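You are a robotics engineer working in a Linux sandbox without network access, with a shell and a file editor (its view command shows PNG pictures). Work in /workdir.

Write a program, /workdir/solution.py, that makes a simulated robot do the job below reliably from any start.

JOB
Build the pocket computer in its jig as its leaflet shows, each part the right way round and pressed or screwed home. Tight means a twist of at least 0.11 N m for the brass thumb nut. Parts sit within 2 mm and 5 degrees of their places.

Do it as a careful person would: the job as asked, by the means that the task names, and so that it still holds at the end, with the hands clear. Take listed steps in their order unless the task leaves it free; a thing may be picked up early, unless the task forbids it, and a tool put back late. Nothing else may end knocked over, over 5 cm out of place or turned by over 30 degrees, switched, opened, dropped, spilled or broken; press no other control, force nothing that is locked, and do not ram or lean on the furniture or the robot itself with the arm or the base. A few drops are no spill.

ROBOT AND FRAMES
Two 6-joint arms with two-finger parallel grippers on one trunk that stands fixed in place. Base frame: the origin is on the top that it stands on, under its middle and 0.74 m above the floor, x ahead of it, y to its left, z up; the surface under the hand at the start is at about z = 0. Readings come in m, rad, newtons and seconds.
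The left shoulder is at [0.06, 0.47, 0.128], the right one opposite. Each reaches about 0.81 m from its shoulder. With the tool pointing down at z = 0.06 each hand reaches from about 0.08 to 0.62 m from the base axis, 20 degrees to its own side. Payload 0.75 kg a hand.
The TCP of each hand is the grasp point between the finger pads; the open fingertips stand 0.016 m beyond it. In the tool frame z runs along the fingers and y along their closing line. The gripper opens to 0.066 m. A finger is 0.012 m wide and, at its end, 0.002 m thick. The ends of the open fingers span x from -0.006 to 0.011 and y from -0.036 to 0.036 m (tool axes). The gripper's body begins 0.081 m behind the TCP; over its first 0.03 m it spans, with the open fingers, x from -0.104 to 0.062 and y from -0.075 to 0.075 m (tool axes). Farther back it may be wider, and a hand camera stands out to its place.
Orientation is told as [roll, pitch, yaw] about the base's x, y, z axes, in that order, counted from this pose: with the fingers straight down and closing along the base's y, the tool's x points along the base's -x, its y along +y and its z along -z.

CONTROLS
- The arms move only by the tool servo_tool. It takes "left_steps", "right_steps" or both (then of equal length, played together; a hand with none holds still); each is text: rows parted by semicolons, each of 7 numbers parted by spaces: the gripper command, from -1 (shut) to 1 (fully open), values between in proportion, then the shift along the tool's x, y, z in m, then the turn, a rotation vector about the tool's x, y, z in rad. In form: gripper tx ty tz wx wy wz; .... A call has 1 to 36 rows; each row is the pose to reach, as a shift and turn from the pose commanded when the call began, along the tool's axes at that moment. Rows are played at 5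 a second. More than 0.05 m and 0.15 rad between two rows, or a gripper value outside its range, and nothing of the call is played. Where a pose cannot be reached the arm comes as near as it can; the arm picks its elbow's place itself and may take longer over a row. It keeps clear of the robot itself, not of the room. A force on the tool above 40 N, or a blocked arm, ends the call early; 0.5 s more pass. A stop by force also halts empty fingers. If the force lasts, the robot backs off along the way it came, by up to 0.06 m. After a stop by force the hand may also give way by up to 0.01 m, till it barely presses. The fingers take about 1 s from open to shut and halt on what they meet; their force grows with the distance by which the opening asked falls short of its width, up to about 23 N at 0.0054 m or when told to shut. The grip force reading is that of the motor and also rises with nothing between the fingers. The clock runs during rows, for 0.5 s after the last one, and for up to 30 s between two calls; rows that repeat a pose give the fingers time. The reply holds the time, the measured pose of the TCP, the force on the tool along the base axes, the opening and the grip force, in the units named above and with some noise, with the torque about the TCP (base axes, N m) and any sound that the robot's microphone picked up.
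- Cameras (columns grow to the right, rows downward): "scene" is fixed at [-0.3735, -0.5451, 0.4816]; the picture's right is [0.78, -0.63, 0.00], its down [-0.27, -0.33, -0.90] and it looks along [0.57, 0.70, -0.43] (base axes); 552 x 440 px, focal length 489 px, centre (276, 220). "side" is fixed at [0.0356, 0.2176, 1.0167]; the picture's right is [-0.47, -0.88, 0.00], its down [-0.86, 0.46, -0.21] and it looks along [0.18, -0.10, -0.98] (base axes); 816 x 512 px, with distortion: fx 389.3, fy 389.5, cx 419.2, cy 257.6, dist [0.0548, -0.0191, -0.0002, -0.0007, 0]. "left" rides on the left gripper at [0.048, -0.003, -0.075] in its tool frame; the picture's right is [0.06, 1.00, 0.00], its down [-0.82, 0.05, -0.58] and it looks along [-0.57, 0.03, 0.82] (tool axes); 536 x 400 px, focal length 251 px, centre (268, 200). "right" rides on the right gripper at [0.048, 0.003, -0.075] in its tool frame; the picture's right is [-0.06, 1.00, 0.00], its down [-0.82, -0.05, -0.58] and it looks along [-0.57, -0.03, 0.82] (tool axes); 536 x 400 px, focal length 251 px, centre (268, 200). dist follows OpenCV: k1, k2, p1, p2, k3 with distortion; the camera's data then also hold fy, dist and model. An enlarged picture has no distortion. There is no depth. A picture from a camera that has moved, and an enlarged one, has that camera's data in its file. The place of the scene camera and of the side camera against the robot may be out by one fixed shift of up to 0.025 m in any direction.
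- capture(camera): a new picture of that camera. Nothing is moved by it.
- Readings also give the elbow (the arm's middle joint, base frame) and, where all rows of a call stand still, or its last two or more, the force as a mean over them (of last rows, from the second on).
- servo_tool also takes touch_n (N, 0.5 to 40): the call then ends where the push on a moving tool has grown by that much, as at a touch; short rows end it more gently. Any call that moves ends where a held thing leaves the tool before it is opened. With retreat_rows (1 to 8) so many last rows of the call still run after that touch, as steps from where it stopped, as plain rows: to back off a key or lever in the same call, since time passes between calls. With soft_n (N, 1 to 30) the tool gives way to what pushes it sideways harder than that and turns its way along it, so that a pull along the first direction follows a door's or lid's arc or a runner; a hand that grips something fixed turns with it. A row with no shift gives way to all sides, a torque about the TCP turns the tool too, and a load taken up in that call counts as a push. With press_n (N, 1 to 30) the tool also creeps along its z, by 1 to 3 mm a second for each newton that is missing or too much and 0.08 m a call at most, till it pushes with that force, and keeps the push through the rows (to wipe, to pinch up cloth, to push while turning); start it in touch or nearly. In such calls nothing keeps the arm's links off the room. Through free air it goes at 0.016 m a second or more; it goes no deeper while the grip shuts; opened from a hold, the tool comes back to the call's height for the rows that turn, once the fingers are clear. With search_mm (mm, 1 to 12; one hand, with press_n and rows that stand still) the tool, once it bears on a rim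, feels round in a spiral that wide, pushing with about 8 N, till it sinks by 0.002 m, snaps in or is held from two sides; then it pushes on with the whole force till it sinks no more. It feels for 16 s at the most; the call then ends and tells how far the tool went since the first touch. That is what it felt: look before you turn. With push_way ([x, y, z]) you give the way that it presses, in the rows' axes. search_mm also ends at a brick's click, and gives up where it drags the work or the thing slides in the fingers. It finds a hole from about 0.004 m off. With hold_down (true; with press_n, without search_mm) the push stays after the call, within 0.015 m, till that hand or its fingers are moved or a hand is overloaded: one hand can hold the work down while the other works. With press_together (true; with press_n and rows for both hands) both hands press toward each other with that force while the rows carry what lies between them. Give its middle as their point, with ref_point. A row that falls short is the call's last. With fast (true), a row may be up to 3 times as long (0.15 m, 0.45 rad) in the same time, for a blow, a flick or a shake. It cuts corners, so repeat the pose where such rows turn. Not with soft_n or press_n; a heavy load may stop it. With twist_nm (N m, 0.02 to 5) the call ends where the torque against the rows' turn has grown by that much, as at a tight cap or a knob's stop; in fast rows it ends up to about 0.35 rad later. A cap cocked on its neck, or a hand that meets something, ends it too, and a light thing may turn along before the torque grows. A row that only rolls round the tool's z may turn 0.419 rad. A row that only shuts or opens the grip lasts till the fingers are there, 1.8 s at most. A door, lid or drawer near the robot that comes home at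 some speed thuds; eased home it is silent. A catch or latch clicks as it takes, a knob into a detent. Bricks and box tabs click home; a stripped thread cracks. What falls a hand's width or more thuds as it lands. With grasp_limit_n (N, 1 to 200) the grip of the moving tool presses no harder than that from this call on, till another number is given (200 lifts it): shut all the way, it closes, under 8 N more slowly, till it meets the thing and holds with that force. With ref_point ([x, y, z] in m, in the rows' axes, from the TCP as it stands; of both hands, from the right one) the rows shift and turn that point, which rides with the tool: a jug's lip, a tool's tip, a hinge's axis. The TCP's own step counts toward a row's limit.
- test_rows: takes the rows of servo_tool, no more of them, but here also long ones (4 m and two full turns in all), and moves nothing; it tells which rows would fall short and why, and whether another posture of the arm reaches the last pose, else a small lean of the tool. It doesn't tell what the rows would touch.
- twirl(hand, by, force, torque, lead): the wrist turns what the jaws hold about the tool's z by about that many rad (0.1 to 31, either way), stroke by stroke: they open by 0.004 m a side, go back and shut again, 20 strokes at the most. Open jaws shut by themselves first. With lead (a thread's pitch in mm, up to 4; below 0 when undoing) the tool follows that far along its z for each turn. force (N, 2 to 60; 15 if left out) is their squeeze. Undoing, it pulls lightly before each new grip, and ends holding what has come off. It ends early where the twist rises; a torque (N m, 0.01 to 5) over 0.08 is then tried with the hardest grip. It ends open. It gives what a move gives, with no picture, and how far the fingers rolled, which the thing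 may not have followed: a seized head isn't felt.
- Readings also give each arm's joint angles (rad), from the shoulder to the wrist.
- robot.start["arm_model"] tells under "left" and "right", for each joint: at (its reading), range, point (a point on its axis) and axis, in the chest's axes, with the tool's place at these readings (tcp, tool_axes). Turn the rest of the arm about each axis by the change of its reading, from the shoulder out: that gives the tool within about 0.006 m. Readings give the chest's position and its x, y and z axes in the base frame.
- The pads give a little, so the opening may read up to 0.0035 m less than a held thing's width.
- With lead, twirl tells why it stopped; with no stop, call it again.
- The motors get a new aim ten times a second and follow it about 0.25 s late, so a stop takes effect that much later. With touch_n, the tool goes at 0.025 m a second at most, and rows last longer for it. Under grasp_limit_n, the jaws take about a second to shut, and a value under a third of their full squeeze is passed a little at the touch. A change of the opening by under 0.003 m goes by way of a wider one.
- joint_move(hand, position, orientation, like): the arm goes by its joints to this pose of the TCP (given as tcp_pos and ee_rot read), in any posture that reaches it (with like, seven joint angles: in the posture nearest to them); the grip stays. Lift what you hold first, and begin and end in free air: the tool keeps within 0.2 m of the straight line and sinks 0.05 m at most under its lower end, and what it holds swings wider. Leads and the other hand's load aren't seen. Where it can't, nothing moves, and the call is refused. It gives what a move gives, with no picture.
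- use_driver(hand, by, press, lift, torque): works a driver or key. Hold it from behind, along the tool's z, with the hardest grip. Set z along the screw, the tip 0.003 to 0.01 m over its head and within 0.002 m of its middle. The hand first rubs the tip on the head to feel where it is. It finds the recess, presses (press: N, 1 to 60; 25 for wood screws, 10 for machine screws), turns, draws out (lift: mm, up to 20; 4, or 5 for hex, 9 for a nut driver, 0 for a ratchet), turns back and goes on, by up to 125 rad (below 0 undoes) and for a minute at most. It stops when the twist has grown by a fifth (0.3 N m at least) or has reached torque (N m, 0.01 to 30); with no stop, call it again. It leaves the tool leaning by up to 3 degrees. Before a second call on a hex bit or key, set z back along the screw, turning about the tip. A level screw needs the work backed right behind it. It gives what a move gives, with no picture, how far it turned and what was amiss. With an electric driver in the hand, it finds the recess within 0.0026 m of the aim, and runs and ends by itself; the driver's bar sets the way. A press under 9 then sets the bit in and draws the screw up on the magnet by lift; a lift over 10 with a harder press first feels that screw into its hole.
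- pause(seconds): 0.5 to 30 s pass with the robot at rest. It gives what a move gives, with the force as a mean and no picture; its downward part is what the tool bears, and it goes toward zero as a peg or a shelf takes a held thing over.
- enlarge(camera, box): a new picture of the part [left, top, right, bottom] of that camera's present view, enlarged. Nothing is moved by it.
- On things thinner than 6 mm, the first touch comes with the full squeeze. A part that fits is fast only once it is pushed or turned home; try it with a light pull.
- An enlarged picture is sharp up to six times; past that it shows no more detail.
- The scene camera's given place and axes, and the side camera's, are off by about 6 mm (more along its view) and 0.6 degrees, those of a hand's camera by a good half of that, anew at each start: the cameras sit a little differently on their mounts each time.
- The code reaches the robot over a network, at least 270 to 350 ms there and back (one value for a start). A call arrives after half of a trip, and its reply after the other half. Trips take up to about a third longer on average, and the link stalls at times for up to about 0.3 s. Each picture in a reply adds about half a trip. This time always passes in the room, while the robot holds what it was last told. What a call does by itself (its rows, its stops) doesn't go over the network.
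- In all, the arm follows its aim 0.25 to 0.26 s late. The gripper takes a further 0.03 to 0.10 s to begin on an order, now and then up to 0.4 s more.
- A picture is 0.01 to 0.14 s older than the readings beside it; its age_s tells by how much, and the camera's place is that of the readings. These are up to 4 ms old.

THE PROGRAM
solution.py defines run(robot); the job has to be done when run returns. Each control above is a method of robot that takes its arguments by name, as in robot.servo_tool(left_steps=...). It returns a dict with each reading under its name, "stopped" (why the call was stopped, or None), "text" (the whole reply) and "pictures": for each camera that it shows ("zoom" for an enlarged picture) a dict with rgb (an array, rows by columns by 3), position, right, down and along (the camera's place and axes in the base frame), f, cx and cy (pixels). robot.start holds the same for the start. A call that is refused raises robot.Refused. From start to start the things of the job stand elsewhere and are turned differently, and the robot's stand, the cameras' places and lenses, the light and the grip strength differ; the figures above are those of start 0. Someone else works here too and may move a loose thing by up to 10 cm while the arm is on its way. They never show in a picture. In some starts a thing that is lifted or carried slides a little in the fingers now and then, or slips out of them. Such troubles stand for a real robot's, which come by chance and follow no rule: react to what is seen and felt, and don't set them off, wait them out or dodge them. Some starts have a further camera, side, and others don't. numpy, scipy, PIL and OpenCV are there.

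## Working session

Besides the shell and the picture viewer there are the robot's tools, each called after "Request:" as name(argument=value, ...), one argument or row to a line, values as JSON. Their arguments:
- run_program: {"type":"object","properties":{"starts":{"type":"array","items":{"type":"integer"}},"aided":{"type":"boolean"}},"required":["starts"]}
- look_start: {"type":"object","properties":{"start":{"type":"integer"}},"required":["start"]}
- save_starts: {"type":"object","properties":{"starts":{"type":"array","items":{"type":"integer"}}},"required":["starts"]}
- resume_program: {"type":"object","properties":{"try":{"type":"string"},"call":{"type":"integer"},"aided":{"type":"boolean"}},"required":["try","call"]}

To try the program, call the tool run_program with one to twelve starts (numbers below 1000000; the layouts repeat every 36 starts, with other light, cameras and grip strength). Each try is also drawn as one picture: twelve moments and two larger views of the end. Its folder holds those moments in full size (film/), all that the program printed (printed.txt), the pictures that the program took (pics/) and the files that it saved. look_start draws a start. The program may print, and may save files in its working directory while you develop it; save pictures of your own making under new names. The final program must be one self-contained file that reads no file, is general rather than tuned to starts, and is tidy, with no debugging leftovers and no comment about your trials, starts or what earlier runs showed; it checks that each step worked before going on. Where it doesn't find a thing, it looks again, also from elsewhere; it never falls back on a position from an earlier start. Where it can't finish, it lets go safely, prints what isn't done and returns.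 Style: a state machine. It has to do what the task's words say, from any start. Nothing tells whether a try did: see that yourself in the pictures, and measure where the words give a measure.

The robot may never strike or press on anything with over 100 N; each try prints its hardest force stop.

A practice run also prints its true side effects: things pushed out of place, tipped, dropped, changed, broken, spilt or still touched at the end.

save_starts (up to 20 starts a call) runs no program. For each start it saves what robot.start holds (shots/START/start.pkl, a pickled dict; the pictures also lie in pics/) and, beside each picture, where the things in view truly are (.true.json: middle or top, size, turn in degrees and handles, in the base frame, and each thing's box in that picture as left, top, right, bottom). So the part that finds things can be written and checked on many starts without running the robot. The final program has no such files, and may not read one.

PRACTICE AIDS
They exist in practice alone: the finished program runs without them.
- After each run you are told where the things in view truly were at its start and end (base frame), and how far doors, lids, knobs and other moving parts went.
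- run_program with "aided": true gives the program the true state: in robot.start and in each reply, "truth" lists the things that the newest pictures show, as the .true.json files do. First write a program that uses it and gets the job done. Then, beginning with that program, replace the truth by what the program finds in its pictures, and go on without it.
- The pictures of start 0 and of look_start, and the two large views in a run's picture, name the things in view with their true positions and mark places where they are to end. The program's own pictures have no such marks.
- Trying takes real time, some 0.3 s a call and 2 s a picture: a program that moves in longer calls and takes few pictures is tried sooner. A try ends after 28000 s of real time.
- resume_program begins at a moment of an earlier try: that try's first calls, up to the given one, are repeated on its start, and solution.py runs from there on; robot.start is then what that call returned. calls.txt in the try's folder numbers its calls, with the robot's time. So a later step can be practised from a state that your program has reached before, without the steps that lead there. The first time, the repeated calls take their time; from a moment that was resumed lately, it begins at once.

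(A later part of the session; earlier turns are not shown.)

```bash
cd /workdir/dev; cat bench.py harness.py geom.py
```

```text
from finder import *

# ---------------------------------------------------------------------------- the bench

HAND_SPHERES = np.array([(0, y, -88, 30) for y in (-55, -27, 0, 27, 55)] + [
    (48, 0, -82, 18), (-80, 0, -108, 32), (-45, 0, -112, 26), (0, 0, -135, 35), (0, 0, -185, 40)]) * MM
FINGER_SPHERES = np.array([(2, 18, -48, 26), (3, 9, -14, 15), (4, 3, 9, 7)]) * MM
MAST = [((0, 0, 0), (0, 0, 0.02), 0.044), ((0, 0, 0.02), (0, 0, 0.07), 0.034), ((0, 0, 0.08), (-0.17, 0, 0.55), 0.021)]
NEIGHBOURS = np.array([[(437, 95, 0), (600, 215, 42)], [(437, 160, 0), (600, 215, 78)], [(490, 235, 0), (900, 430, 270)],
                       [(-900, 55, 0), (-530, 300, 270)]]) * MM      # boxes round the bench's other gear, from the jig
SIGHT_LINE = np.array([-0.24, 0.0, 0.97])       # in the tool's frame: the camera's clear view past the fingers
ARM_ERRORS = np.r_[np.array([1.8, 0.5, 0.5, 3.5, 2.5, 2.0]) * DEG, [4 * MM] * 3, [0.3 * DEG] * 3, [2 * MM] * 3]


def upright(x, y, z, yaw=0.0):
    """The tool's pose with the fingers straight down."""
    return flat_pose(x, y, z, yaw) @ pose(TOOL_DOWN)


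def raised(place, height):
    return pose(None, UP * height) @ place


def camera_doubt(place, shift_mm, turn_deg):
    """Covariance of a thing's pose in a camera's frame that comes from not knowing the camera's pose."""
    carry = adjoint(inv(place))
    return carry @ spread(shift_mm, turn_deg) @ carry.T


def segment_distance(points, start, end):
    start, way = np.array(start), np.subtract(end, start)
    return norm(points - start - np.clip((points - start) @ way / (way @ way), 0, 1)[:, None] * way, axis=1)


class Thing:
    """Something on the bench; `period` is the turn after which it looks the same."""

    def __init__(self, name, shape, period=2 * math.pi):
        self.name, self.shape, self.period = name, shape, period
        self.pattern = Pattern(shape, period)
        self.place = None


class Bench:
    """What is known of the workplace, and safe motion and seeing within it."""

    def __init__(self, robot):
        self.arms = [Arm(robot, "left"), Arm(robot, "right")]
        self.jig = Thing("jig", Shape(jig_shape().solids + shell_shape().solids))
        self.leaflet = Thing("leaflet", leaflet_shape())
        self.sightings, self.finger_fits = [], []

    # -- moving safely

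    def clearance(self, arm, posture, opening=OPEN, load=None, floor=-1.0):
        """The least distance of a hand and the points that it carries from anything tall."""
        tool, joints, _ = arm.chain.forward(posture + arm.errors[:6])
        fingers = FINGER_SPHERES + (0, opening / 2, 0, 0)
        spheres = np.vstack([HAND_SPHERES, fingers, fingers * (1, -1, 1, 1)])
        if load is not None:
            spheres = np.vstack([spheres, np.c_[load, np.zeros(len(load))]])
        centres, foot = apply(tool, spheres[:, :3]), joints[1] * (1, 1, 0)
        rods = MAST + [(foot, foot + 0.027 * UP, 0.11), (foot, joints[1], 0.055), (joints[1], joints[2], 0.03)]
        gaps = [segment_distance(centres, start, end) - radius for start, end, radius in rods]
        gaps.append(centres[:, 2] - floor)
        if self.jig.place is not None:
            points = apply(inv(self.jig.place), centres)
            gaps += [norm(points - np.clip(points, low, high), axis=1) for low, high in NEIGHBOURS]
        if self.leaflet.place is None:
            gaps.append(np.maximum((0.44 - centres[:, 0]) * 0.866 + centres[:, 2] * 0.5, centres[:, 2] - 0.27))
        else:
            x, y, z = apply(inv(self.leaflet.place), centres).T
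            gaps.append(norm(np.maximum([z * 0.5 - y * 0.866, abs(x) - 0.21, z - 0.265, y - 0.2], 0), axis=0))
        return (np.min(gaps, 0) - spheres[:, 3]).min()

    def route(self, arm, goal, load=None):
        """Postures that lead to a goal over the parts and clear of the mast and the leaflet."""
        start = arm.posture
        height = max(arm.tool()[2, 3], arm.tool(goal)[2, 3], 0.12)
        hub = arm.solve(upright(0.25, 0.22 * arm.side, min(height, 0.24)))
        routes = [[goal], [np.r_[start[:5], goal[5]], goal], [np.r_[goal[:5], start[5]], goal],
                  [np.r_[hub[:5], (start[5] + goal[5]) / 2], goal],
                  [np.r_[hub[:5], start[5]], np.r_[hub[:5], goal[5]], goal]]

        def room(postures):
            return min(self.clearance(arm, posture, arm.opening, load, 0.035) for posture in postures)

        enough = min(0.02, room([start, goal]) - 0.002)
        return max(routes, key=lambda way: min(enough, room(np.vstack(
            [np.linspace(a, b, 14) for a, b in zip([start] + way, way)]))))

    def travel(self, arm, goal, load=None):
        """Takes a hand to a posture, after moving the other one out of its way."""
        if goal is None:
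            raise Setback(f"a place is out of the {arm.hand} arm's reach")
        other = self.arms[arm is self.arms[0]]
        if other.tool()[1, 3] * other.side < 0.34 and not self.parking(arm, goal):
            self.park(other)
        arm.glide(self.route(arm, goal, load))

    def parking(self, arm, goal):
        return arm.tool(goal)[1, 3] * arm.side > 0.34 and arm.tool(goal)[2, 3] > 0.19

    def park(self, arm):
        goal = arm.solve(upright(0.26, 0.38 * arm.side, 0.2))
        self.travel(arm, goal)

    def viewpoint(self, arm, point, distance, yaw=0.0):
        """A posture from which the camera has a clear view of a point, as nearly from above as it can."""
        outward = point[:2] - arm.chain.points[0, :2]
        axis = np.r_[outward[1], -outward[0], 0] / norm(outward)
        for lean in (0, 12, 24, 36, 48):
            for swing in (0, 30, -30, 60, -60, 90, -90, 135, -135, 180):
                rotation = turn(axis * lean * DEG) @ upright(0, 0, 0, yaw + swing * DEG)[:3, :3]
                posture = arm.solve(pose(rotation, point - rotation @ (arm.mount()[:3, 3] + SIGHT_LINE * distance)))
                if posture is not None and self.clearance(arm, posture, floor=0.035) > 0.02:
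                    return posture
        return None

    def look_at(self, arm, point, distance, yaw=0.0):
        """A picture of a point; None if the arm cannot get a view of it."""
        try:
            self.travel(arm, self.viewpoint(arm, np.array(point, float), distance, yaw))
        except Setback:
            return None
        return arm.look()

    # -- calibration

    def sight_jig(self, arm, view):
        """Fits the jig in a picture and improves the arm's calibration with it. False if it is not there."""
        shape = self.jig.shape
        if any(sighting[0] is arm for sighting in self.sightings):
            guesses = [self.jig.place]
        else:
            matches = self.jig.pattern.matches(view, hidden_pixels(view, [view.fingers]), (0.1, -0.25), (0.4, 0.25), 3)
            guesses = [place @ flat_pose(0, 0, 0, yaw) for _, place in matches for yaw in (0, math.pi)]
        priors = [inv(view.place) @ guess for guess in guesses]
        fits = [fit([view], shape, prior, camera_doubt(prior, 3, 1) + spread((5, 5, 12), 3), [view.fingers])
                for prior in priors]
        best = max(fits, key=lambda found: found.support, default=None)
        if best is None or best.support < 0.72 or best.count < 120:
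            return False
        if self.jig.place is None:
            seen = view.place @ best.place
            self.jig.place = flat_pose(*seen[:2, 3], 0, yaw_of(seen))
        self.sightings.append((arm, view.posture, best))
        self.calibrate()
        return True

    def sight_fingers(self, arm, view):
        """Fits the fingertips in a picture, which tells where the camera sits on the hand."""
        shape, place = view.fingers
        found = fit([view], shape, place, spread(3.5, 0.15))
        if found.support > 0.6:
            self.finger_fits.append((arm, found))

    def calibrate(self):
        """Solves for the errors of both arms and the jig's place from all sightings."""
        prior = np.r_[ARM_ERRORS, ARM_ERRORS, 1, 1, 1] ** -2.0
        for _ in range(4):
            normal = np.diag(prior)
            pull = -prior * np.r_[self.arms[0].errors, self.arms[1].errors, 0, 0, 0]
            terms = []
            for arm, posture, found in self.sightings:
                _, points, axes = arm.chain.forward(posture + arm.errors[:6])
                tool, to_jig = arm.tool(posture), adjoint(inv(self.jig.place))
                twists = np.c_[np.cross(points + arm.errors[12:], axes), axes].T
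                effect = -to_jig @ np.c_[twists, adjoint(tool), np.eye(6, 3)]
                terms.append((arm, effect, np.eye(6)[:, [0, 1, 5]],
                              pose_step(inv(self.jig.place) @ tool @ arm.mount() @ found.place),
                              4 * found.covariance + camera_doubt(found.place, 0.3, 0.08)))
            for arm, found in self.finger_fits:
                terms.append((arm, -np.eye(6, 15, 6), np.zeros((6, 3)), pose_step(arm.mount() @ found.place),
                              4 * found.covariance + spread(0.1, (1, 1, 0.1))))
            for arm, effect, jig_effect, miss, covariance in terms:
                jacobian = np.c_[effect * (arm is self.arms[0]), effect * (arm is self.arms[1]), jig_effect]
                normal += jacobian.T @ inv(covariance) @ jacobian
                pull += jacobian.T @ inv(covariance) @ miss
            change = np.linalg.solve(normal, pull)
            for arm, part in zip(self.arms, (change[:15], change[15:30])):
                arm.errors += part
            self.jig.place = self.jig.place @ flat_pose(change[30], change[31], 0, change[32])

    def learn_arm(self, arm):
        """Calibrates an arm by looking at the jig from several sides."""
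        first = (0.24, 0.04, 0) if self.jig.place is None else self.jig.place[:3, 3]
        for point in (first, (0.2, 0.12, 0), (0.2, -0.12, 0), (0.3, 0.0, 0)):
            view = self.look_at(arm, point, 0.33)
            if view is not None:
                self.sight_fingers(arm, view)
                view.fingers = (view.fingers[0], inv(arm.mount()))
                if self.sight_jig(arm, view):
                    break
        else:
            raise Setback("the jig was not found")
        seen = 0
        for shift, distance, yaw in ((0.12, 0.3, 0), (0.0, 0.21, 80), (0.09, 0.22, 10), (-0.03, 0.2, -80), (0, 0.2, 0)):
            view = self.look_at(arm, self.jig.place[:3, 3] + (0, shift * arm.side, 0), distance, yaw * DEG)
            if view is not None:
                self.sight_fingers(arm, view)
                seen += self.sight_jig(arm, view)
        if seen < 3:
            raise Setback(f"the {arm.hand} camera could not make out the jig")

    def survey(self, arm):
        """Pictures of an arm's half of the bench."""
        points = [(x, 0.22 * arm.side, 0) for x in (0.0, 0.11, 0.22, 0.33, 0.44, 0.55)]
        return [view for view in (self.look_at(arm, point, 0.34) for point in points) if view is not None]
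"""dev only: logging, overlays, checkpoints"""
import copy,sys,os,pickle,time,glob,traceback
from base import Log
from job import *
from tools import draw,save
np.set_printoptions(precision=2,suppress=True,linewidth=200)
class H:
    out=None; robot=None; B=None; n=0; pics=True; ck=(State.PLAN,State.INSERT,State.SCREW,State.RECOVER)
def fmt(w):
    if isinstance(w,Arm):
        r=w.reply; return f"F{np.array(r.get(w.hand+'_mean force',r[w.hand+'_force'])).round(0)} Mz {r[w.hand+'_moment'][2]} w{w.opening/MM:.1f}"
    if isinstance(w,Fit): return f"[{getattr(w,'score',0):.2f} s{w.support:.2f} n{w.count} l{getattr(w,'like',0):.2f} v{getattr(w,'shown',0):.2f} f{getattr(w,'facing',0):.1f}]"
    if isinstance(w,(float,np.floating)): return f'{w:.2f}'
    return str(w)
def note(*words):
    words=list(words); tag=''
    if len(words)>2 and isinstance(words[-2],View):
        what=words.pop(); view=words.pop()
        if H.pics:
            if isinstance(what,Part): f=[w for w in words if isinstance(w,Fit)][-1]; what=(what.shape,f.place,H.B.scenery(view,what))
            H.n+=1; tag=f' o{H.n:03d}'; os.makedirs('ov',exist_ok=True)
            cv2.imwrite(f'ov/{H.n:03d}.jpg',draw(view,[what[:2]],2,what[2])[:,:,::-1],[1,88])
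    if words[0]=='STATE' and words[1] in H.ck: checkpoint(words[1])
    print(f'#{len(H.robot.log)-1+H.base}',*map(fmt,words),tag,file=H.out,flush=True)
def say(arm,tag=''):
    r=arm.reply; h=arm.hand
    note(tag,'F',np.array(r.get(h+'_mean force',r[h+'_force'])),'M',np.array(r[h+'_moment']),'w',arm.opening/MM,'|',r['stopped'],'|',extra(r))
def extra(r):
    return ' / '.join(l for l in r['text'].split('\n') if l and not l.startswith(('left_','right_','time_s','chest')))
def truth(name=None):
    for c in H.robot.log[::-1]:
        T=c[2].get('truth')
        if T: break
    else: return
    if isinstance(T,dict): T=T.get('things',T)
    note('truth',[(t['name'][-8:],t["centre"],t["foot_top_z"],t["yaw"],t['tilt']) for t in T if t['name']==name])
def checkpoint(state):
    B=H.B; views=B.views
    for a in B.arms: a.robot=None
    os.makedirs('ck',exist_ok=True); n=len(H.robot.log)-1+H.base
    if views and getattr(H,'saved',None) is not views:
        H.saved=views; H.vfile=os.path.abspath(f'ck/views{n}.pkl'); 
        small=[]
        for v in views:
            w=copy.copy(v); w.rgb=v.rgb.astype(np.float16); w.image=None; small.append(w)
        pickle.dump(small,open(H.vfile,'wb'))
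    B.views=getattr(H,'vfile',None); cls=B.__class__; B.__class__=Job
    pickle.dump((n,state,B),open(f'ck/{n}.pkl','wb'))
    B.views=views; B.__class__=cls
    for a in B.arms: a.robot=H.robot
def play(robot,cls=Job,prepare=None):
    """fresh start, or the state checkpointed at the moment resumed"""
    H.robot=robot=Log(robot); H.out=open('out.txt','w'); H.base=0
    for m in list(sys.modules.values()):
        if getattr(m,'note',None) is not None and '/workdir/dev' in (getattr(m,'__file__','') or '') and m.__name__!='harness': m.note=note
    try:
        if not os.path.exists('/workdir/resume.txt'): B,state=cls(robot),State.CALIBRATE
        else:
            H.base,state,B=pickle.load(open(open('/workdir/resume.txt').read().strip(),'rb'))
            B.__class__=cls; H.vfile=B.views; B.views=H.saved=pickle.load(open(B.views,'rb'))
            for v in B.views: v.rgb=v.rgb.astype(np.float32); v.image=v.rgb@OPPONENT.T
            for a in B.arms: a.robot=robot; a.__dict__.setdefault('clicked',False); a.__dict__.setdefault('catches',0)
            for p,q in zip([B.shell]+B.parts,kit()):
                for k,v in q.__dict__.items():
                    if k not in('place','doubt','built_in','base'): setattr(p,k,v)
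            B.rebuild()
            for a in B.arms:
                q=a.posture; a.read(robot.start)
                if abs(q-a.posture).max()>.03: a.command=None; note('resume mismatch',a.hand,q,a.posture)
        H.B=B
        if prepare: state=prepare(B,state) or state
        B.run(state)
    except Exception: note(traceback.format_exc()); print('CRASH')
    finally: note('END cpu',time.process_time()); H.robot.save(); H.out.close()
import math

import cv2
import numpy as np
from scipy.spatial.transform import Rotation

# ---------------------------------------------------------------------------- geometry

MM = 1e-3
DEG = math.pi / 180
UP = np.array([0.0, 0.0, 1.0])
TOOL_DOWN = np.diag([-1.0, 1.0, -1.0])
inv = np.linalg.inv
norm = np.linalg.norm


def turn(vector):
    return cv2.Rodrigues(np.asarray(vector, float))[0]


def turn_vector(rotation):
    return Rotation.from_matrix(rotation).as_rotvec()


def pose(rotation=None, position=(0, 0, 0)):
    result = np.eye(4)
    if rotation is not None:
        result[:3, :3] = rotation
    result[:3, 3] = position
    return result


def flat_pose(x, y, z=0.0, yaw=0.0):
    return pose(turn((0, 0, yaw)), (x, y, z))


def step_pose(step):
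    """The pose for a shift and a rotation vector."""
    return pose(turn(step[3:]), step[:3])


def pose_step(transform):
    return np.r_[transform[:3, 3], turn_vector(transform[:3, :3])]


def offset(target, place):
    """The step from a target to a place, in mm and degrees."""
    return pose_step(inv(target) @ place) / np.repeat([MM, DEG], 3)


def apply(transform, points):
    return np.asarray(points, float) @ transform[:3, :3].T + transform[:3, 3]


def yaw_of(transform):
    return math.atan2(transform[1, 0], transform[0, 0])


def wrap(angle):
    return (angle + math.pi) % (2 * math.pi) - math.pi


def adjoint(transform):
    """Carries a small step from the frame `transform` into the frame it is given in."""
    rotation, position = transform[:3, :3], transform[:3, 3]
    result = np.kron(np.eye(2), rotation)
    result[:3, 3:] = np.cross(position, rotation.T).T
    return result


def spread(shift_mm, turn_deg):
    """Covariance of a small step; each argument is one number or one for each axis."""
    return np.diag(np.r_[np.ones(3) * shift_mm * MM, np.ones(3) * turn_deg * DEG] ** 2)
```

```bash
cd /workdir/dev; cat models.py finder.py; cat d6.py
```

```text
from solids import *

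# ---------------------------------------------------------------------------- the kit
# Shapes are in mm with z = 0 at their foot. Seen as on the leaflet, x points right and y away.

SIDES = (-1, 1)
QUADRANTS = ((1, 1), (-1, 1), (-1, -1), (1, -1))
STUDS = (-62, 48)


def jig_shape():
    solids = [box(0, 0, 176, 154, 0, 5, "jig", 5)]
    for a in SIDES:
        solids += [box(99 * a, 0, 22, 24, 0, 3.8, "jig"), disc(100 * a, 0, 8.6, 3.8, 6.4, "metal", plain=True)]
    for a, b in QUADRANTS:
        solids += [box(78.6 * a, 59.6 * b, 6, 22, 5, 7.9, "jig"), box(67.6 * a, 67.6 * b, 16, 6, 5, 7.9, "jig")]
    return Shape(solids)


def rack_shape():
    """The cell rack, in the jig's frame."""
    solids = [box(0, 130, 150, 34, 0, 4, "jig", 3), box(0, 130, 196, 24, 0, 3.8, "jig")]
    solids += [box(x * a, 130 + 10 * b, 4, 2, 4, 8, "jig") for x in (22, 58) for a, b in QUADRANTS]
    return Shape(solids + [disc(87 * a, 130, 8.6, 3.8, 6.4, "metal") for a in SIDES])


def shell_shape():
    """The back shell as it lies in the jig."""
    solids = [box(0, 0, 150, 128, 5, 8.9, "green", 2.5), box(0, -33, 116, 25, 8.9, 10.9, "black")]
    solids += [box(x, -33, 11.2, 14.4, 10.9, 11, "red") for x in (-8.5, 47.5)]
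    for a in SIDES:
        solids += [disc(50 * a, 48, 8, 8.9, 12.9, "green"), disc(50 * a, 12, 8, 8.9, 12.9, "green"),
                   disc(50 * a, 48, 3.6, 12.9, 20, "jig", plain=True)]
    for a, b in QUADRANTS:
        solids += [box(x * a, -33 + 11.15 * b, 5.8, 2.8, 10.9, 20.3, "black") for x in (10, 46)]
    for x in (-56, 0, 56):
        solids += [box(x, -33, 5, 13, 10.9, 23, "black", plain=True), box(x, -33, 1.9, 12.3, 23, 26.1, "metal")]
    for x in STUDS:
        solids += [disc(x, 0, 6, 8.9, 25, "green", plain=True), disc(x, 0, 5.1, 25, 39, "metal"),
                   Solid([(x + a, b, 39) for a, b in circle(5.1)], [(x + a, b, 41) for a, b in circle(3.1)], "metal")]
    return Shape(solids)


def board_shape():
    solids = [box(0, 0, 112, 50, 0, 2, "blue", 2), box(0, -22.5, 24, 5, 2, 9.1, "cream"),
              box(-53, -3, 4.1, 24.1, 2, 2.1, "orange")]
    for x, length in ((-28, 13.7), (0, 15.6), (28, 13.7)):
        solids += [box(x, 20.7, length, 9, 8.8, 9.1, "metal"), box(x, 20.7, length, 9, 2, 8.8, "grille", plain=True)]
    for a in SIDES:
        solids += [box(-28, -3 + 8.33 * a, 40.7, 2.05, 2, 4.7, "cream"), disc(50 * a, 18, 7.4, 2, 2.05, "brass"),
                   box(-28 + 19.33 * a, -3, 2.05, 14.6, 2, 4.7, "cream")]
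    outer, inner = circle(21.2)[::2] + (30, -3), circle(17)[::2] + (30, -3)
    return Shape(solids + [prism([outer[k - 1], outer[k], inner[k], inner[k - 1]], 2, 5.5, "black") for k in range(16)])


def processor_shape():
    return Shape([box(0, 0, 44, 30, 3, 4.8, "pcb", 1.5), box(0, 0, 36, 14, 0, 3, "black", plain=True),
                  box(0, 0, 24, 24, 4.8, 7, "pcb", plain=True), box(0, 0, 23.3, 23.3, 7, 7.8, "metal"),
                  box(-20, 0, 4.2, 24.1, 4.8, 4.9, "orange")])


def sink_shape():
    return Shape([box(0, 0, 28, 28, 0, 4, "copper")]
                 + [box(6.25 * a, 6.25 * b, 3, 3, 4, 10, "copper") for a in range(-2, 3) for b in range(-2, 3)])


def speaker_shape():
    return Shape([disc(0, 0, 28, 5, 12, "grille"), disc(0, 0, 16, 0, 5, "black")])


def cell_shape():
    return Shape([rod(-24.5, 15.2, 9, 18, "purple"), rod(15.2, 24, 9, 18, "red")])


def frame_shape():
    solids = [box(0, 0, 140.4, 16, 17.5, 23, "black"), box(68, 0, 12, 12.2, 23, 23.1, "orange")]
    for a in SIDES:
        solids += [box(0, 61.6 * a, 150, 4.8, 0, 23, "black"), box(72.6 * a, 0, 4.8, 118.4, 0, 23, "black")]
    return Shape(solids + [disc(x, 0, 5.9, 23, 23.05, "glass") for x in STUDS])


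def nut_shape():
    return Shape([disc(0, 0, 15, 0, 11, "brass"), disc(0, 0, 5.55, 11, 11.05, "bore")])


def screen_shape():
    return Shape([box(0, 0, 149.5, 55.4, 4, 11, "green", 2.5), box(0, 0, 138, 44, 0, 4, "black", plain=True),
                  box(0, 2, 123.3, 41.8, 11, 11.8, "glass"), box(57.2, -23.6, 10.5, 3.4, 11, 11.1, "orange")])


def keyboard_shape():
    solids = [box(0, 0, 149.5, 55.4, 4, 10.9, "green", 2.5), box(0, 0, 138, 44, 0, 4, "black", plain=True)]
    for row in range(4):
        for column in range(12):
            if (row, column) != (0, 6):
                extra = 11 * ((row, column) == (0, 5))
                x, y = (column - 5.5) * 11 + extra / 2, (row - 1.5) * 11.5
                rings = [[(x + a * (size + extra) / 2, y + b * size / 2, z) for a, b in QUADRANTS]
                         for size, z in ((9, 10.9), (8.07, 13))]
                solids.append(Solid(*rings, "orange" if (row, column) == (3, 0) else "cream"))
    return Shape(solids)


def leaflet_shape():
    """The leaning leaflet; its foot runs along x."""
    return Shape([Solid(*[[(210 * a, y + 2 * b + 2, z) for a, b in QUADRANTS] for y, z in ((0, 0), (153, 265))],
                        "paper")])


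def finger_shape(opening):
    """Both fingers in the tool's frame."""
    solids = []
    for side in SIDES:
        def section(x0, x1, y0, y1, z):
            return [(x, side * (opening / MM / 2 + y), z) for x, y in ((x0, y0), (x1, y0), (x1, y1), (x0, y1))]
        middle = section(-11.1, 14.0, 2.6, 14.6, -12)
        solids += [Solid(section(-1.3, 8.7, -0.1, 1.65, 16), middle, "finger"),
                   Solid(middle, section(-28, 23, 7, 37, -60), "finger", plain=True),
                   Solid(section(0, 27, 5, 36, -36), section(-20, 30, 7, 40, -70), "finger", plain=True)]
    return Shape(solids)
from arm import *

# ---------------------------------------------------------------------------- finding things


def shades(rgb):
    """Logarithmic brightness and two measures of hue."""
    opponent = rgb @ OPPONENT.T
    return np.concatenate([np.log(opponent[..., :1] + 20), opponent[..., 1:] / (opponent[..., :1] + 25)], -1)


def resemblance(shade, material, shadow=0.15):
    """How much shades look like a material that may lie in a shadow of some depth, from 0 to 1."""
    expected = shades(np.array(COLOURS[material], np.float32))
    saturation = norm(expected[1:])
    along = expected[1:] / saturation if saturation > 0.01 else np.array([1, 0], np.float32)
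    brighter, hue = shade[..., 0] - expected[0], shade[..., 1:] - 0.8 * expected[1:]
    brighter = brighter - np.clip(brighter, -shadow, 0)
    distance = ((brighter / 0.3) ** 2 + (hue @ along / (0.06 + 0.2 * saturation)) ** 2
                + (hue @ (along[::-1] * (1, -1)) / (0.07 + 0.12 * saturation)) ** 2)
    return (1 / (1 + (distance / 4) ** 3)).astype(np.float32)


class Pattern:
    """A shape as seen from above, for finding it in a picture that is mapped onto the bench."""

    def __init__(self, shape, period):
        self.radius = norm(shape.corners[:, :2], axis=1).max()
        self.cell = np.clip(self.radius / 14, 1.3 * MM, 3 * MM)
        self.half = int((self.radius + 0.012) / self.cell) + 1
        axis = np.arange(-self.half, self.half + 1) * self.cell
        x, y = np.meshgrid(axis, axis)
        depth, _, solid, _ = cast([(shape, pose(np.diag([1.0, -1, -1]), (0, 0, 5)))],
                                  np.c_[x.ravel() / 5, -y.ravel() / 5, np.ones(x.size)])
        self.height = np.median(5 - depth[solid >= 0])
        material = np.array([s.material for s in shape.solids] + ["table"])[solid].reshape(x.shape)
        gap = cv2.distanceTransform((material == "table").astype(np.uint8), cv2.DIST_L2, 3) * self.cell
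        masks = {name: material == name for name in set(material.ravel()) - {"table"}}
        self.materials = sorted(masks, key=lambda name: -masks[name].sum())[:3]
        shares = np.array([masks[name].sum() for name in self.materials]) ** 0.5
        layers = [masks[name] / masks[name].sum() * 0.65 * share / shares.sum()
                  for name, share in zip(self.materials, shares)]
        rim = (gap > 0.002 + 0.15 * self.height) & (gap < 0.008 + 0.3 * self.height)
        self.materials.append("table")
        self.layers = np.dstack(layers + [0.35 * rim / rim.sum()]).astype(np.float32)
        count = max(1, int(period * self.radius / (2.5 * self.cell)))
        self.yaws = np.arange(count) * period / count

    def matches(self, view, hidden, low, high, count, level=0.0):
        """The best poses between two corners, at a level above the bench."""
        x, y = np.meshgrid(*[np.arange(a - self.half * self.cell, b + self.half * self.cell, self.cell)
                             for a, b in zip(low, high)])
        pixels = view.project(apply(inv(view.place), np.dstack([x, y, np.full_like(x, level + self.height)])))
        seen = view.shows(pixels, 0) & (sample(hidden, pixels / 4)[..., 0] < 0.5)
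        if seen.sum() < 50:
            return []
        left, top, width, height = cv2.boundingRect(seen.astype(np.uint8))
        crop = np.s_[max(top - self.half, 0):top + height + self.half, max(left - self.half, 0):left + width + self.half]
        x, y, pixels, seen = x[crop], y[crop], pixels[crop], seen[crop]
        if min(x.shape) <= 2 * self.half:
            return []
        shade = shades(sample(view.rgb, pixels))
        maps = np.dstack([np.where(seen, resemblance(shade, name), np.float32(0.35)) for name in self.materials])
        scores = np.array([cv2.matchTemplate(maps, cv2.warpAffine(
            self.layers, cv2.getRotationMatrix2D((self.half, self.half), -yaw / DEG, 1), self.layers.shape[:2]),
            cv2.TM_CCORR) for yaw in self.yaws])
        best, found = scores.max(0), []
        while len(found) < count and best.max() > 0.5:
            row, column = np.unravel_index(best.argmax(), best.shape)
            middle = row + self.half, column + self.half
            yaw = self.yaws[scores[:, row, column].argmax()]
            found.append((best.max(), flat_pose(x[middle], y[middle], level, yaw)))
            cv2.circle(best, (int(column), int(row)), int(0.7 * self.radius / self.cell), 0, -1)
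        return found


def hidden_pixels(view, bodies):
    """Where bodies cover the picture, at a quarter of its size."""
    columns, rows = np.meshgrid(*[np.arange(0, size, 4) for size in view.size])
    covered = cast(bodies, view.rays(np.c_[columns.ravel(), rows.ravel()]))[1] >= 0
    return covered.reshape(rows.shape).astype(np.float32)


def likeness(view, shape, place, others):
    """How well the picture has the shape's colours, and what share of the shape is in sight."""
    outline = view.project(apply(place, shape.corners))
    low, high = np.maximum(outline.min(0), -view.size), np.minimum(outline.max(0), 2 * view.size)
    step = max(math.sqrt(max(np.prod(high - low), 1) / 4000), 0.7)
    pixels = np.dstack(np.meshgrid(*[np.arange(a, b, step) for a, b in zip(low, high)])).reshape(-1, 2)
    depth, _, solid, _ = cast([(shape, place)], view.rays(pixels))
    shown = np.flatnonzero((solid >= 0) & view.shows(pixels, 0))
    shown = shown[cast(others, view.rays(pixels[shown]))[0] > depth[shown]]
    if len(shown) < 10:
        return 0.0, 0.0
    shade = shades(sample(view.rgb, pixels[shown]))
    material = np.array([s.material for s in shape.solids])[solid[shown]]
    names, counts = np.unique(material, return_counts=True)
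    shadow = np.interp(place[2, 3], (0.12, 0.22), (0.8, 0.15))       # the hand's own
    means = [resemblance(shade[material == name], name, shadow).mean() + 0.1 for name in names]
    weights = counts ** 0.5 * np.minimum(counts * step ** 2 / 60, 1)
    return math.exp(np.average(np.log(means), weights=weights)) - 0.1, len(shown) / (solid >= 0).sum()


def facing(view, shape, place, others):
    """From 1 where a shape's orange or red mark shows on the expected side, to -1 where it shows on the other."""
    marks = [solid for solid in shape.solids if solid.material in ("orange", "red")]
    if not marks:
        return 1.0
    middle = np.r_[marks[0].corners.mean(0)[:2], marks[0].corners[:, 2].max()]
    patch = middle + np.array([(x, y, 0) for x in range(-3, 4) for y in range(-3, 4)]) * MM
    votes = []
    for side in (1, -1):
        points = apply(place, patch * (side, side, 1))
        pixels = view.project(points)
        if view.shows(pixels).all() and (cast(others, view.rays(pixels))[0] > points[:, 2]).all():
            rgb = sample(view.rgb, pixels)
            redness = np.percentile((rgb[:, 0] - rgb[:, 2]) / (rgb.mean(1) + 25), 85)
            votes.append(side * np.clip((redness - 0.42) / 0.12, -1, 1))
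    return np.mean(votes) if votes else 0.0
import d0,json
from d0 import *
from planner import *
def truthbench(s):
    d=pickle.load(open(f'/workdir/shots/{s}/start.pkl','rb')); T={}
    for f in glob.glob(f'/workdir/shots/{s}/pics/*.true.json'):
        for t in json.load(open(f))['things']: T[(t['name'],tuple(t['centre']))]=t
    T=list(T.values()); B=Planner(Fake(d))
    sh=[t for t in T if t['name']=='back shell']
    B.jig.place=flat_pose(*(sh[0]['centre'][:2] if sh else (.245 if s!=14 else .195,0)),0,-90*DEG)
    lf=[t for t in T if t['name']=='pocket computer leaflet']; B.known=bool(sh and lf)
    B.leaflet.place=flat_pose(*lf[0]['centre'][:2],0,lf[0]['yaw']*DEG)@flat_pose(0,-.0995) if lf else B.jig.place@flat_pose(0,.22)
    for p in B.parts:
        t=[t for t in T if t['name']==p.name and not t.get('used')]
        if t: t[0]['used']=1; p.place=flat_pose(*t[0]['centre'][:2],max(t[0]['centre'][2]-.009,0)*('cell' in p.name),t[0]['yaw']*DEG)
    return B
class Wide(View):
    def __init__(s):
        im=np.full((400,400,3),180,np.uint8); View.__init__(s,dict(rgb=im,f=1000,cx=200,cy=200),np.array([180.]*3)); s.place=pose(np.diag([1.,-1,-1]),(.25,0,3))
if __name__=='__main__':
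  for s in map(int,sys.argv[1:]):
    B=truthbench(s)
    if not B.known: continue
    t0=time.time(); o=[]
    for p in B.parts:
        if p.place is None: o.append('?'); continue
        txt=p.name.split()[-1][:4]+':'
        for k in range(3):
            try: m=B.plan(p,[Wide()])
            except Setback as e: txt+='FAIL'; break
            room=B.clearance(m.arm,m.arm.solve(m.source@m.hold.tool),m.hold.opening)
            txt+=(f'<r{room*1e3:.0f}>' if room<.015 else '')+m.arm.hand[0].upper()+(f'{m.hold.tilt}' if m.hold.tilt else '')+(f'[{m.cost:.1f}]' if m.cost>1.5 else '')
            if not m.relay: break
            p.place=m.target; txt+=f'>({m.target[0,3]:.2f},{m.target[1,3]:.2f})'
        p.built_in=p.seat; o+=[txt]*(len(txt)>6)
    print(s,B.jig.place[:2,3],' '.join(o),f'{time.time()-t0:.0f}s',flush=True)
```

View /workdir/start0/pics/000_scene.png

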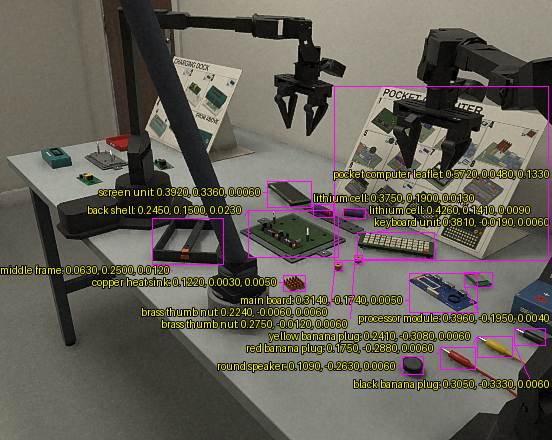

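```bash
cd /workdir; cat show.sh; grep -n "tight\|light\|stop" runs/016_start13/out.txt | cut -c1-150 | awk 'NR%1==0' | head -90
```

```text
#!/bin/bash
# show.sh run pattern
cat /workdir/runs/$1/out.txt | tr -s ' ' | sed -E 's/(left|right) joints allow a turn[^]]*\]( \/ )?//; s/\| None \|//' | grep -E "$2" | cut -c1-${3:-220}
12:#649 light0 0 lag 9.20 F[ 1. -3. -0.] Mz 0.14 w14.3 
14:#650 stop stopped in row 10 (left hand): the held thing left the tool; the commanded pose is now the measured one 
20:#661 light1 0 lag 6.37 F[ 1. -2.  0.] Mz 0.13 w14.3 
22:#662 stop stopped in row 7 (left hand): the held thing left the tool; the commanded pose is now the measured one 
26:#671 tight8 -2.69 lag 4.80 F[ 1. -2.  0.] Mz 0.07 w13.3 
28:#672 tight8 -2.68 lag 11.90 F[ 1. -3. -0.] Mz 0.16 w13.3 
30:#673 tight8 -2.67 lag 8.75 F[ 0. -2.  0.] Mz 0.12 w13.3 
32:#674 tight8 -2.66 lag 4.54 F[ 0. -1. -0.] Mz 0.14 w13.3 
34:#675 tight8 -2.64 lag 9.24 F[ 1. -2. -0.] Mz 0.2 w13.3 
36:#676 tight8 -2.60 lag 14.27 F[ 1. -1. -0.] Mz 0.23 w13.3 
38:#677 tight8 -2.50 lag 16.24 F[ 2. -4. -1.] Mz 0.17 w13.3 
40:#678 tight8 -2.30 lag 14.88 F[ 1. -2. -2.] Mz 0.2 w13.9 
42:#679 tight8 -1.90 lag 8.49 F[-0.  0. -1.] Mz 0.1 w13.9 
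46:#684 tight12 -2.69 lag 2.81 F[-1.  2.  0.] Mz 0.04 w13.6 
48:#685 tight12 -2.68 lag 10.43 F[ 2. -6.  2.] Mz 0.09 w13.6 
50:#686 tight12 -2.67 lag -1.91 F[ 0. -1.  0.] Mz 0.06 w13.6 
52:#687 tight12 -2.66 lag 8.09 F[-1.  1.  0.] Mz 0.12 w13.6 
54:#688 tight12 -2.64 lag 5.53 F[-2.  3.  0.] Mz 0.06 w13.3 
56:#689 tight12 -2.60 lag 3.31 F[-2.  2.  0.] Mz 0.09 w13.3 
58:#690 tight12 -2.50 lag 11.60 F[-2.  3.  0.] Mz 0.26 w13.3 
60:#691 tight12 -2.30 lag 11.17 F[-1.  1.  0.] Mz 0.12 w13.9 
62:#692 tight12 -1.90 lag 5.20 F[-1.  1.  0.] Mz 0.08 w13.6 
67:#698 tight16 -2.69 lag 2.79 F[ 0. -1.  0.] Mz 0.05 w13.6 
69:#699 tight16 -2.68 lag 12.63 F[ 0. -2. -0.] Mz 0.12 w13.6 
71:#700 tight16 -2.67 lag 5.40 F[-0. -1. -0.] Mz 0.08 w13.3 
73:#701 tight16 -2.66 lag 5.93 F[ 0. -2. -0.] Mz 0.12 w13.3 
75:#702 tight16 -2.64 lag 8.55 F[ 0. -2.  0.] Mz 0.17 w13.3 
77:#703 tight16 -2.60 lag 9.40 F[-0. -0.  0.] Mz 0.2 w13.3 
79:#704 tight16 -2.50 lag 7.94 F[ 2. -6.  0.] Mz 0.15 w13.3 
81:#705 tight16 -2.30 lag 8.56 F[ 1. -4. -0.] Mz 0.2 w13.6 
83:#706 tight16 -1.90 lag 11.51 F[ 0. -1.  0.] Mz 0.17 w13.6 
87:#711 tight200 -2.69 lag 1.04 F[ 3. -6.  0.] Mz -0.02 w13.3 
89:#712 tight200 -2.68 lag 8.01 F[ 2. -5.  0.] Mz 0.15 w13.3 
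91:#713 tight200 -2.67 lag 9.38 F[ 2. -5.  0.] Mz 0.15 w13.3 
93:#714 tight200 -2.66 lag 10.23 F[ 0. -2.  0.] Mz 0.15 w13.3 
95:#715 tight200 -2.64 lag 15.51 F[ 0. -1.  0.] Mz 0.17 w13.3 
97:#716 tight200 -2.60 lag 4.98 F[ 1. -4. -0.] Mz 0.13 w13.0 
99:#717 tight200 -2.50 lag 12.61 F[-1.  1.  0.] Mz 0.21 w12.7 
101:#718 tight200 -2.30 lag 14.31 F[ 1. -3. -0.] Mz 0.23 w12.7 
103:#719 tight200 -1.90 lag 14.46 F[ 1. -5.  0.] Mz 0.31 w13.3 
172:#773 light0 0 lag 4.24 F[-1. -4.  0.] Mz 0.14 w13.6 
174:#774 light0 2.70 lag 8.62 F[ 0. -2.  0.] Mz 0.13 w13.3 
179:#780 light1 0 lag 9.20 F[ 1.  1. -0.] Mz 0.14 w13.9 
181:#781 light1 2.70 lag 5.28 F[ 1. -1.  0.] Mz 0.21 w13.9 
189:#790 light2 0 lag 8.61 F[1. 0. 0.] Mz 0.15 w13.9 
191:#791 light2 2.70 lag 7.23 F[3. 5. 1.] Mz 0.15 w13.9 
198:#799 light3 0 lag 6.17 F[2. 4. 0.] Mz 0.1 w14.3 
200:#800 light3 2.70 lag 1.88 F[2. 5. 1.] Mz 0.02 w14.3 
210:#811 light4 0 lag 11.13 F[-0. -2.  0.] Mz 0.19 w13.6 
212:#812 light4 2.70 lag 9.51 F[-0. -2. -0.] Mz 0.1 w13.6 
217:#818 light5 0 lag 14.14 F[ 0. -2.  0.] Mz 0.15 w13.6 
219:#819 light5 2.70 lag 7.83 F[2. 3. 1.] Mz 0.17 w13.6 
227:#828 light6 0 lag 9.96 F[2. 4. 0.] Mz 0.13 w13.9 
229:#829 light6 2.70 lag 8.76 F[2. 4. 0.] Mz 0.15 w13.9 
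235:#836 light7 0 lag 12.39 F[ 0. -2.  0.] Mz 0.18 w14.3 
237:#837 stop stopped in row 7 (right hand): the held thing left the tool; the commanded pose is now the measured one 
246:#851 light8 0 lag 10.04 F[-1. -5. -0.] Mz 0.13 w14.3 
248:#852 light8 2.70 lag 7.07 F[-1. -5. -0.] Mz 0.13 w13.9 
255:#860 tight200 -2.69 lag -5.69 F[1. 2. 0.] Mz -0.05 w13.0 
257:#861 tight200 -2.68 lag 4.31 F[ 0.  2. -0.] Mz -0.04 w13.0 
259:#862 tight200 -2.67 lag 13.28 F[-0. -1.  0.] Mz 0.08 w13.0 
261:#863 tight200 -2.66 lag 10.88 F[-1. -2.  0.] Mz 0.16 w13.0 
263:#864 tight200 -2.65 lag 10.46 F[-0. -2.  0.] Mz 0.15 w13.0 
265:#865 tight200 -2.64 lag 10.73 F[-0. -2.  0.] Mz 0.16 w13.0 
267:#866 tight200 -2.62 lag 8.80 F[-0. -2. -0.] Mz 0.15 w12.7 
269:#867 tight200 -2.60 lag 9.15 F[-0. -2.  0.] Mz 0.16 w12.7 
271:#868 tight200 -2.57 lag 13.72 F[-0. -2. -0.] Mz 0.12 w12.7 
273:#869 tight200 -2.54 lag 12.21 F[-0. -2. -0.] Mz 0.18 w12.7 
275:#870 tight200 -2.50 lag 13.15 F[1. 2. 0.] Mz 0.17 w12.7 
277:#871 tight200 -2.45 lag 15.67 F[1. 1. 0.] Mz 0.16 w12.7 
279:#872 tight200 -2.40 lag 8.13 F[ 1.  1. -0.] Mz 0.2 w12.7 
281:#873 tight200 -2.30 lag 12.75 F[ 1.  1. -0.] Mz 0.22 w12.7 
283:#874 tight200 -2.20 lag 11.69 F[1. 1. 0.] Mz 0.2 w13.0 
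285:#875 tight200 -2.00 lag 14.27 F[-1. -4.  0.] Mz 0.35 w13.0 
287:#876 tight200 -1.70 lag 7.88 F[ 0.  0. -0.] Mz 0.23 w13.6 
289:#877 tight200 -1.20 lag 18.84 F[ 0.  0. -0.] Mz 0.36 w13.0 
291:#878 tight200 -0.70 lag 10.94 F[-0. -2.  0.] Mz 0.17 w13.3 
293:#879 tight200 0.30 lag 10.52 F[ 0. -1.  0.] Mz 0.29 w12.7 
1186:#1513 SETBACK stopped in row 7 (right hand): the held thing left the tool; the commanded pose is now the measured one 
```

```bash
cd /workdir/dev; python d6.py 4 5 21 28 29 31 32; cat ed.py; cat lg.py; cat base.py
```

```text
4 [0.24 0.  ] modu:<r13>R20[3.5] cell:FAIL cell:<r12>L10[1.7] 2s
5 [0.24 0.  ] cell:FAIL 2s
21 [0.24 0.  ] boar:<r-3>R30[13.4]>(-0.12,-0.02)R10 modu:FAIL cell:<r14>R 3s
28 [0.24 0.1 ] boar:R10 modu:R[2.5]>(0.11,-0.04)L sink:L10 nut:FAIL unit:R10 9s
29 [0.24 0.05] modu:R10[1.7] cell:L[10.6] nut:R[2.5]>(0.13,0.02)L 4s
31 [0.24 0.1 ] modu:R[2.5]>(0.12,0.02)L sink:R20[2.8] spea:<r14>R10[1.5] nut:FAIL unit:R10 10s
32 [0.24 0.  ] modu:FAIL cell:<r-4>L20[11.9] cell:R10 2s
def sub(f,*pairs):
    s=open(f).read()
    for a,b in zip(pairs[::2],pairs[1::2]):
        assert s.count(a)==1,(f,a,s.count(a))
        s=s.replace(a,b)
    open(f,'w').write(s)
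def between(f,a,b,new):
    s=open(f).read(); i=s.index(a); j=s.index(b,i) if b else len(s); open(f,'w').write(s[:i]+new+s[j:])
import pickle,sys
def extra(r): return ' / '.join(l for l in r.get('text','').split('\n') if l and not l.startswith(('left_','right_','time_s','chest')) and 'joints allow' not in l)
if __name__=='__main__':
    L=pickle.load(open(f'/workdir/runs/{sys.argv[1]}/log.pkl','rb'))
    for n in map(int,sys.argv[2:]):
        c=L[n]; h='left' if 'left' in str(c[1]) else 'right'
        print(n,c[0],h,c[2].get(h+'_joint angles'),c[2].get(h+'_tcp_pos'),c[2].get(h+'_ee_rot'),c[2].get('refused',''),extra(c[2])[:400])
import numpy as np, cv2, time, pickle
from scipy.spatial.transform import Rotation as Rot
R0=np.diag([-1.,1,-1])
def Rof(e): return Rot.from_euler('xyz',e).as_matrix()@R0
def eof(R): return Rot.from_matrix(R@R0).as_euler('xyz')
def T_(R,p):
    T=np.eye(4);T[:3,:3]=R;T[:3,3]=p;return T
def rv(w): return Rot.from_rotvec(w).as_matrix()
def lg(R): return Rot.from_matrix(R).as_rotvec()
inv=np.linalg.inv
class Log:
    """wraps robot; logs every call (pictures without pixels; they lie in pics/NNN_cam.png)"""
    def __init__(s,robot):
        s.robot=robot; s.log=[('start',{},robot.start)]; s.start=robot.start; s.Refused=robot.Refused; s.tag=None
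    def __getattr__(s,n):
        def f(**k):
            try: r=getattr(s.robot,n)(**k)
            except s.Refused as e:
                s.log.append((n,dict(k,tag=s.tag),dict(refused=str(e)))); raise
            c=dict(r); c['pictures']={a:{x:y for x,y in p.items() if x!='rgb'} for a,p in (r.get('pictures') or {}).items()}
            s.log.append((n,dict(k,tag=s.tag),c)); return r
        return f
    def save(s): pickle.dump(s.log,open('log.pkl','wb'))
```

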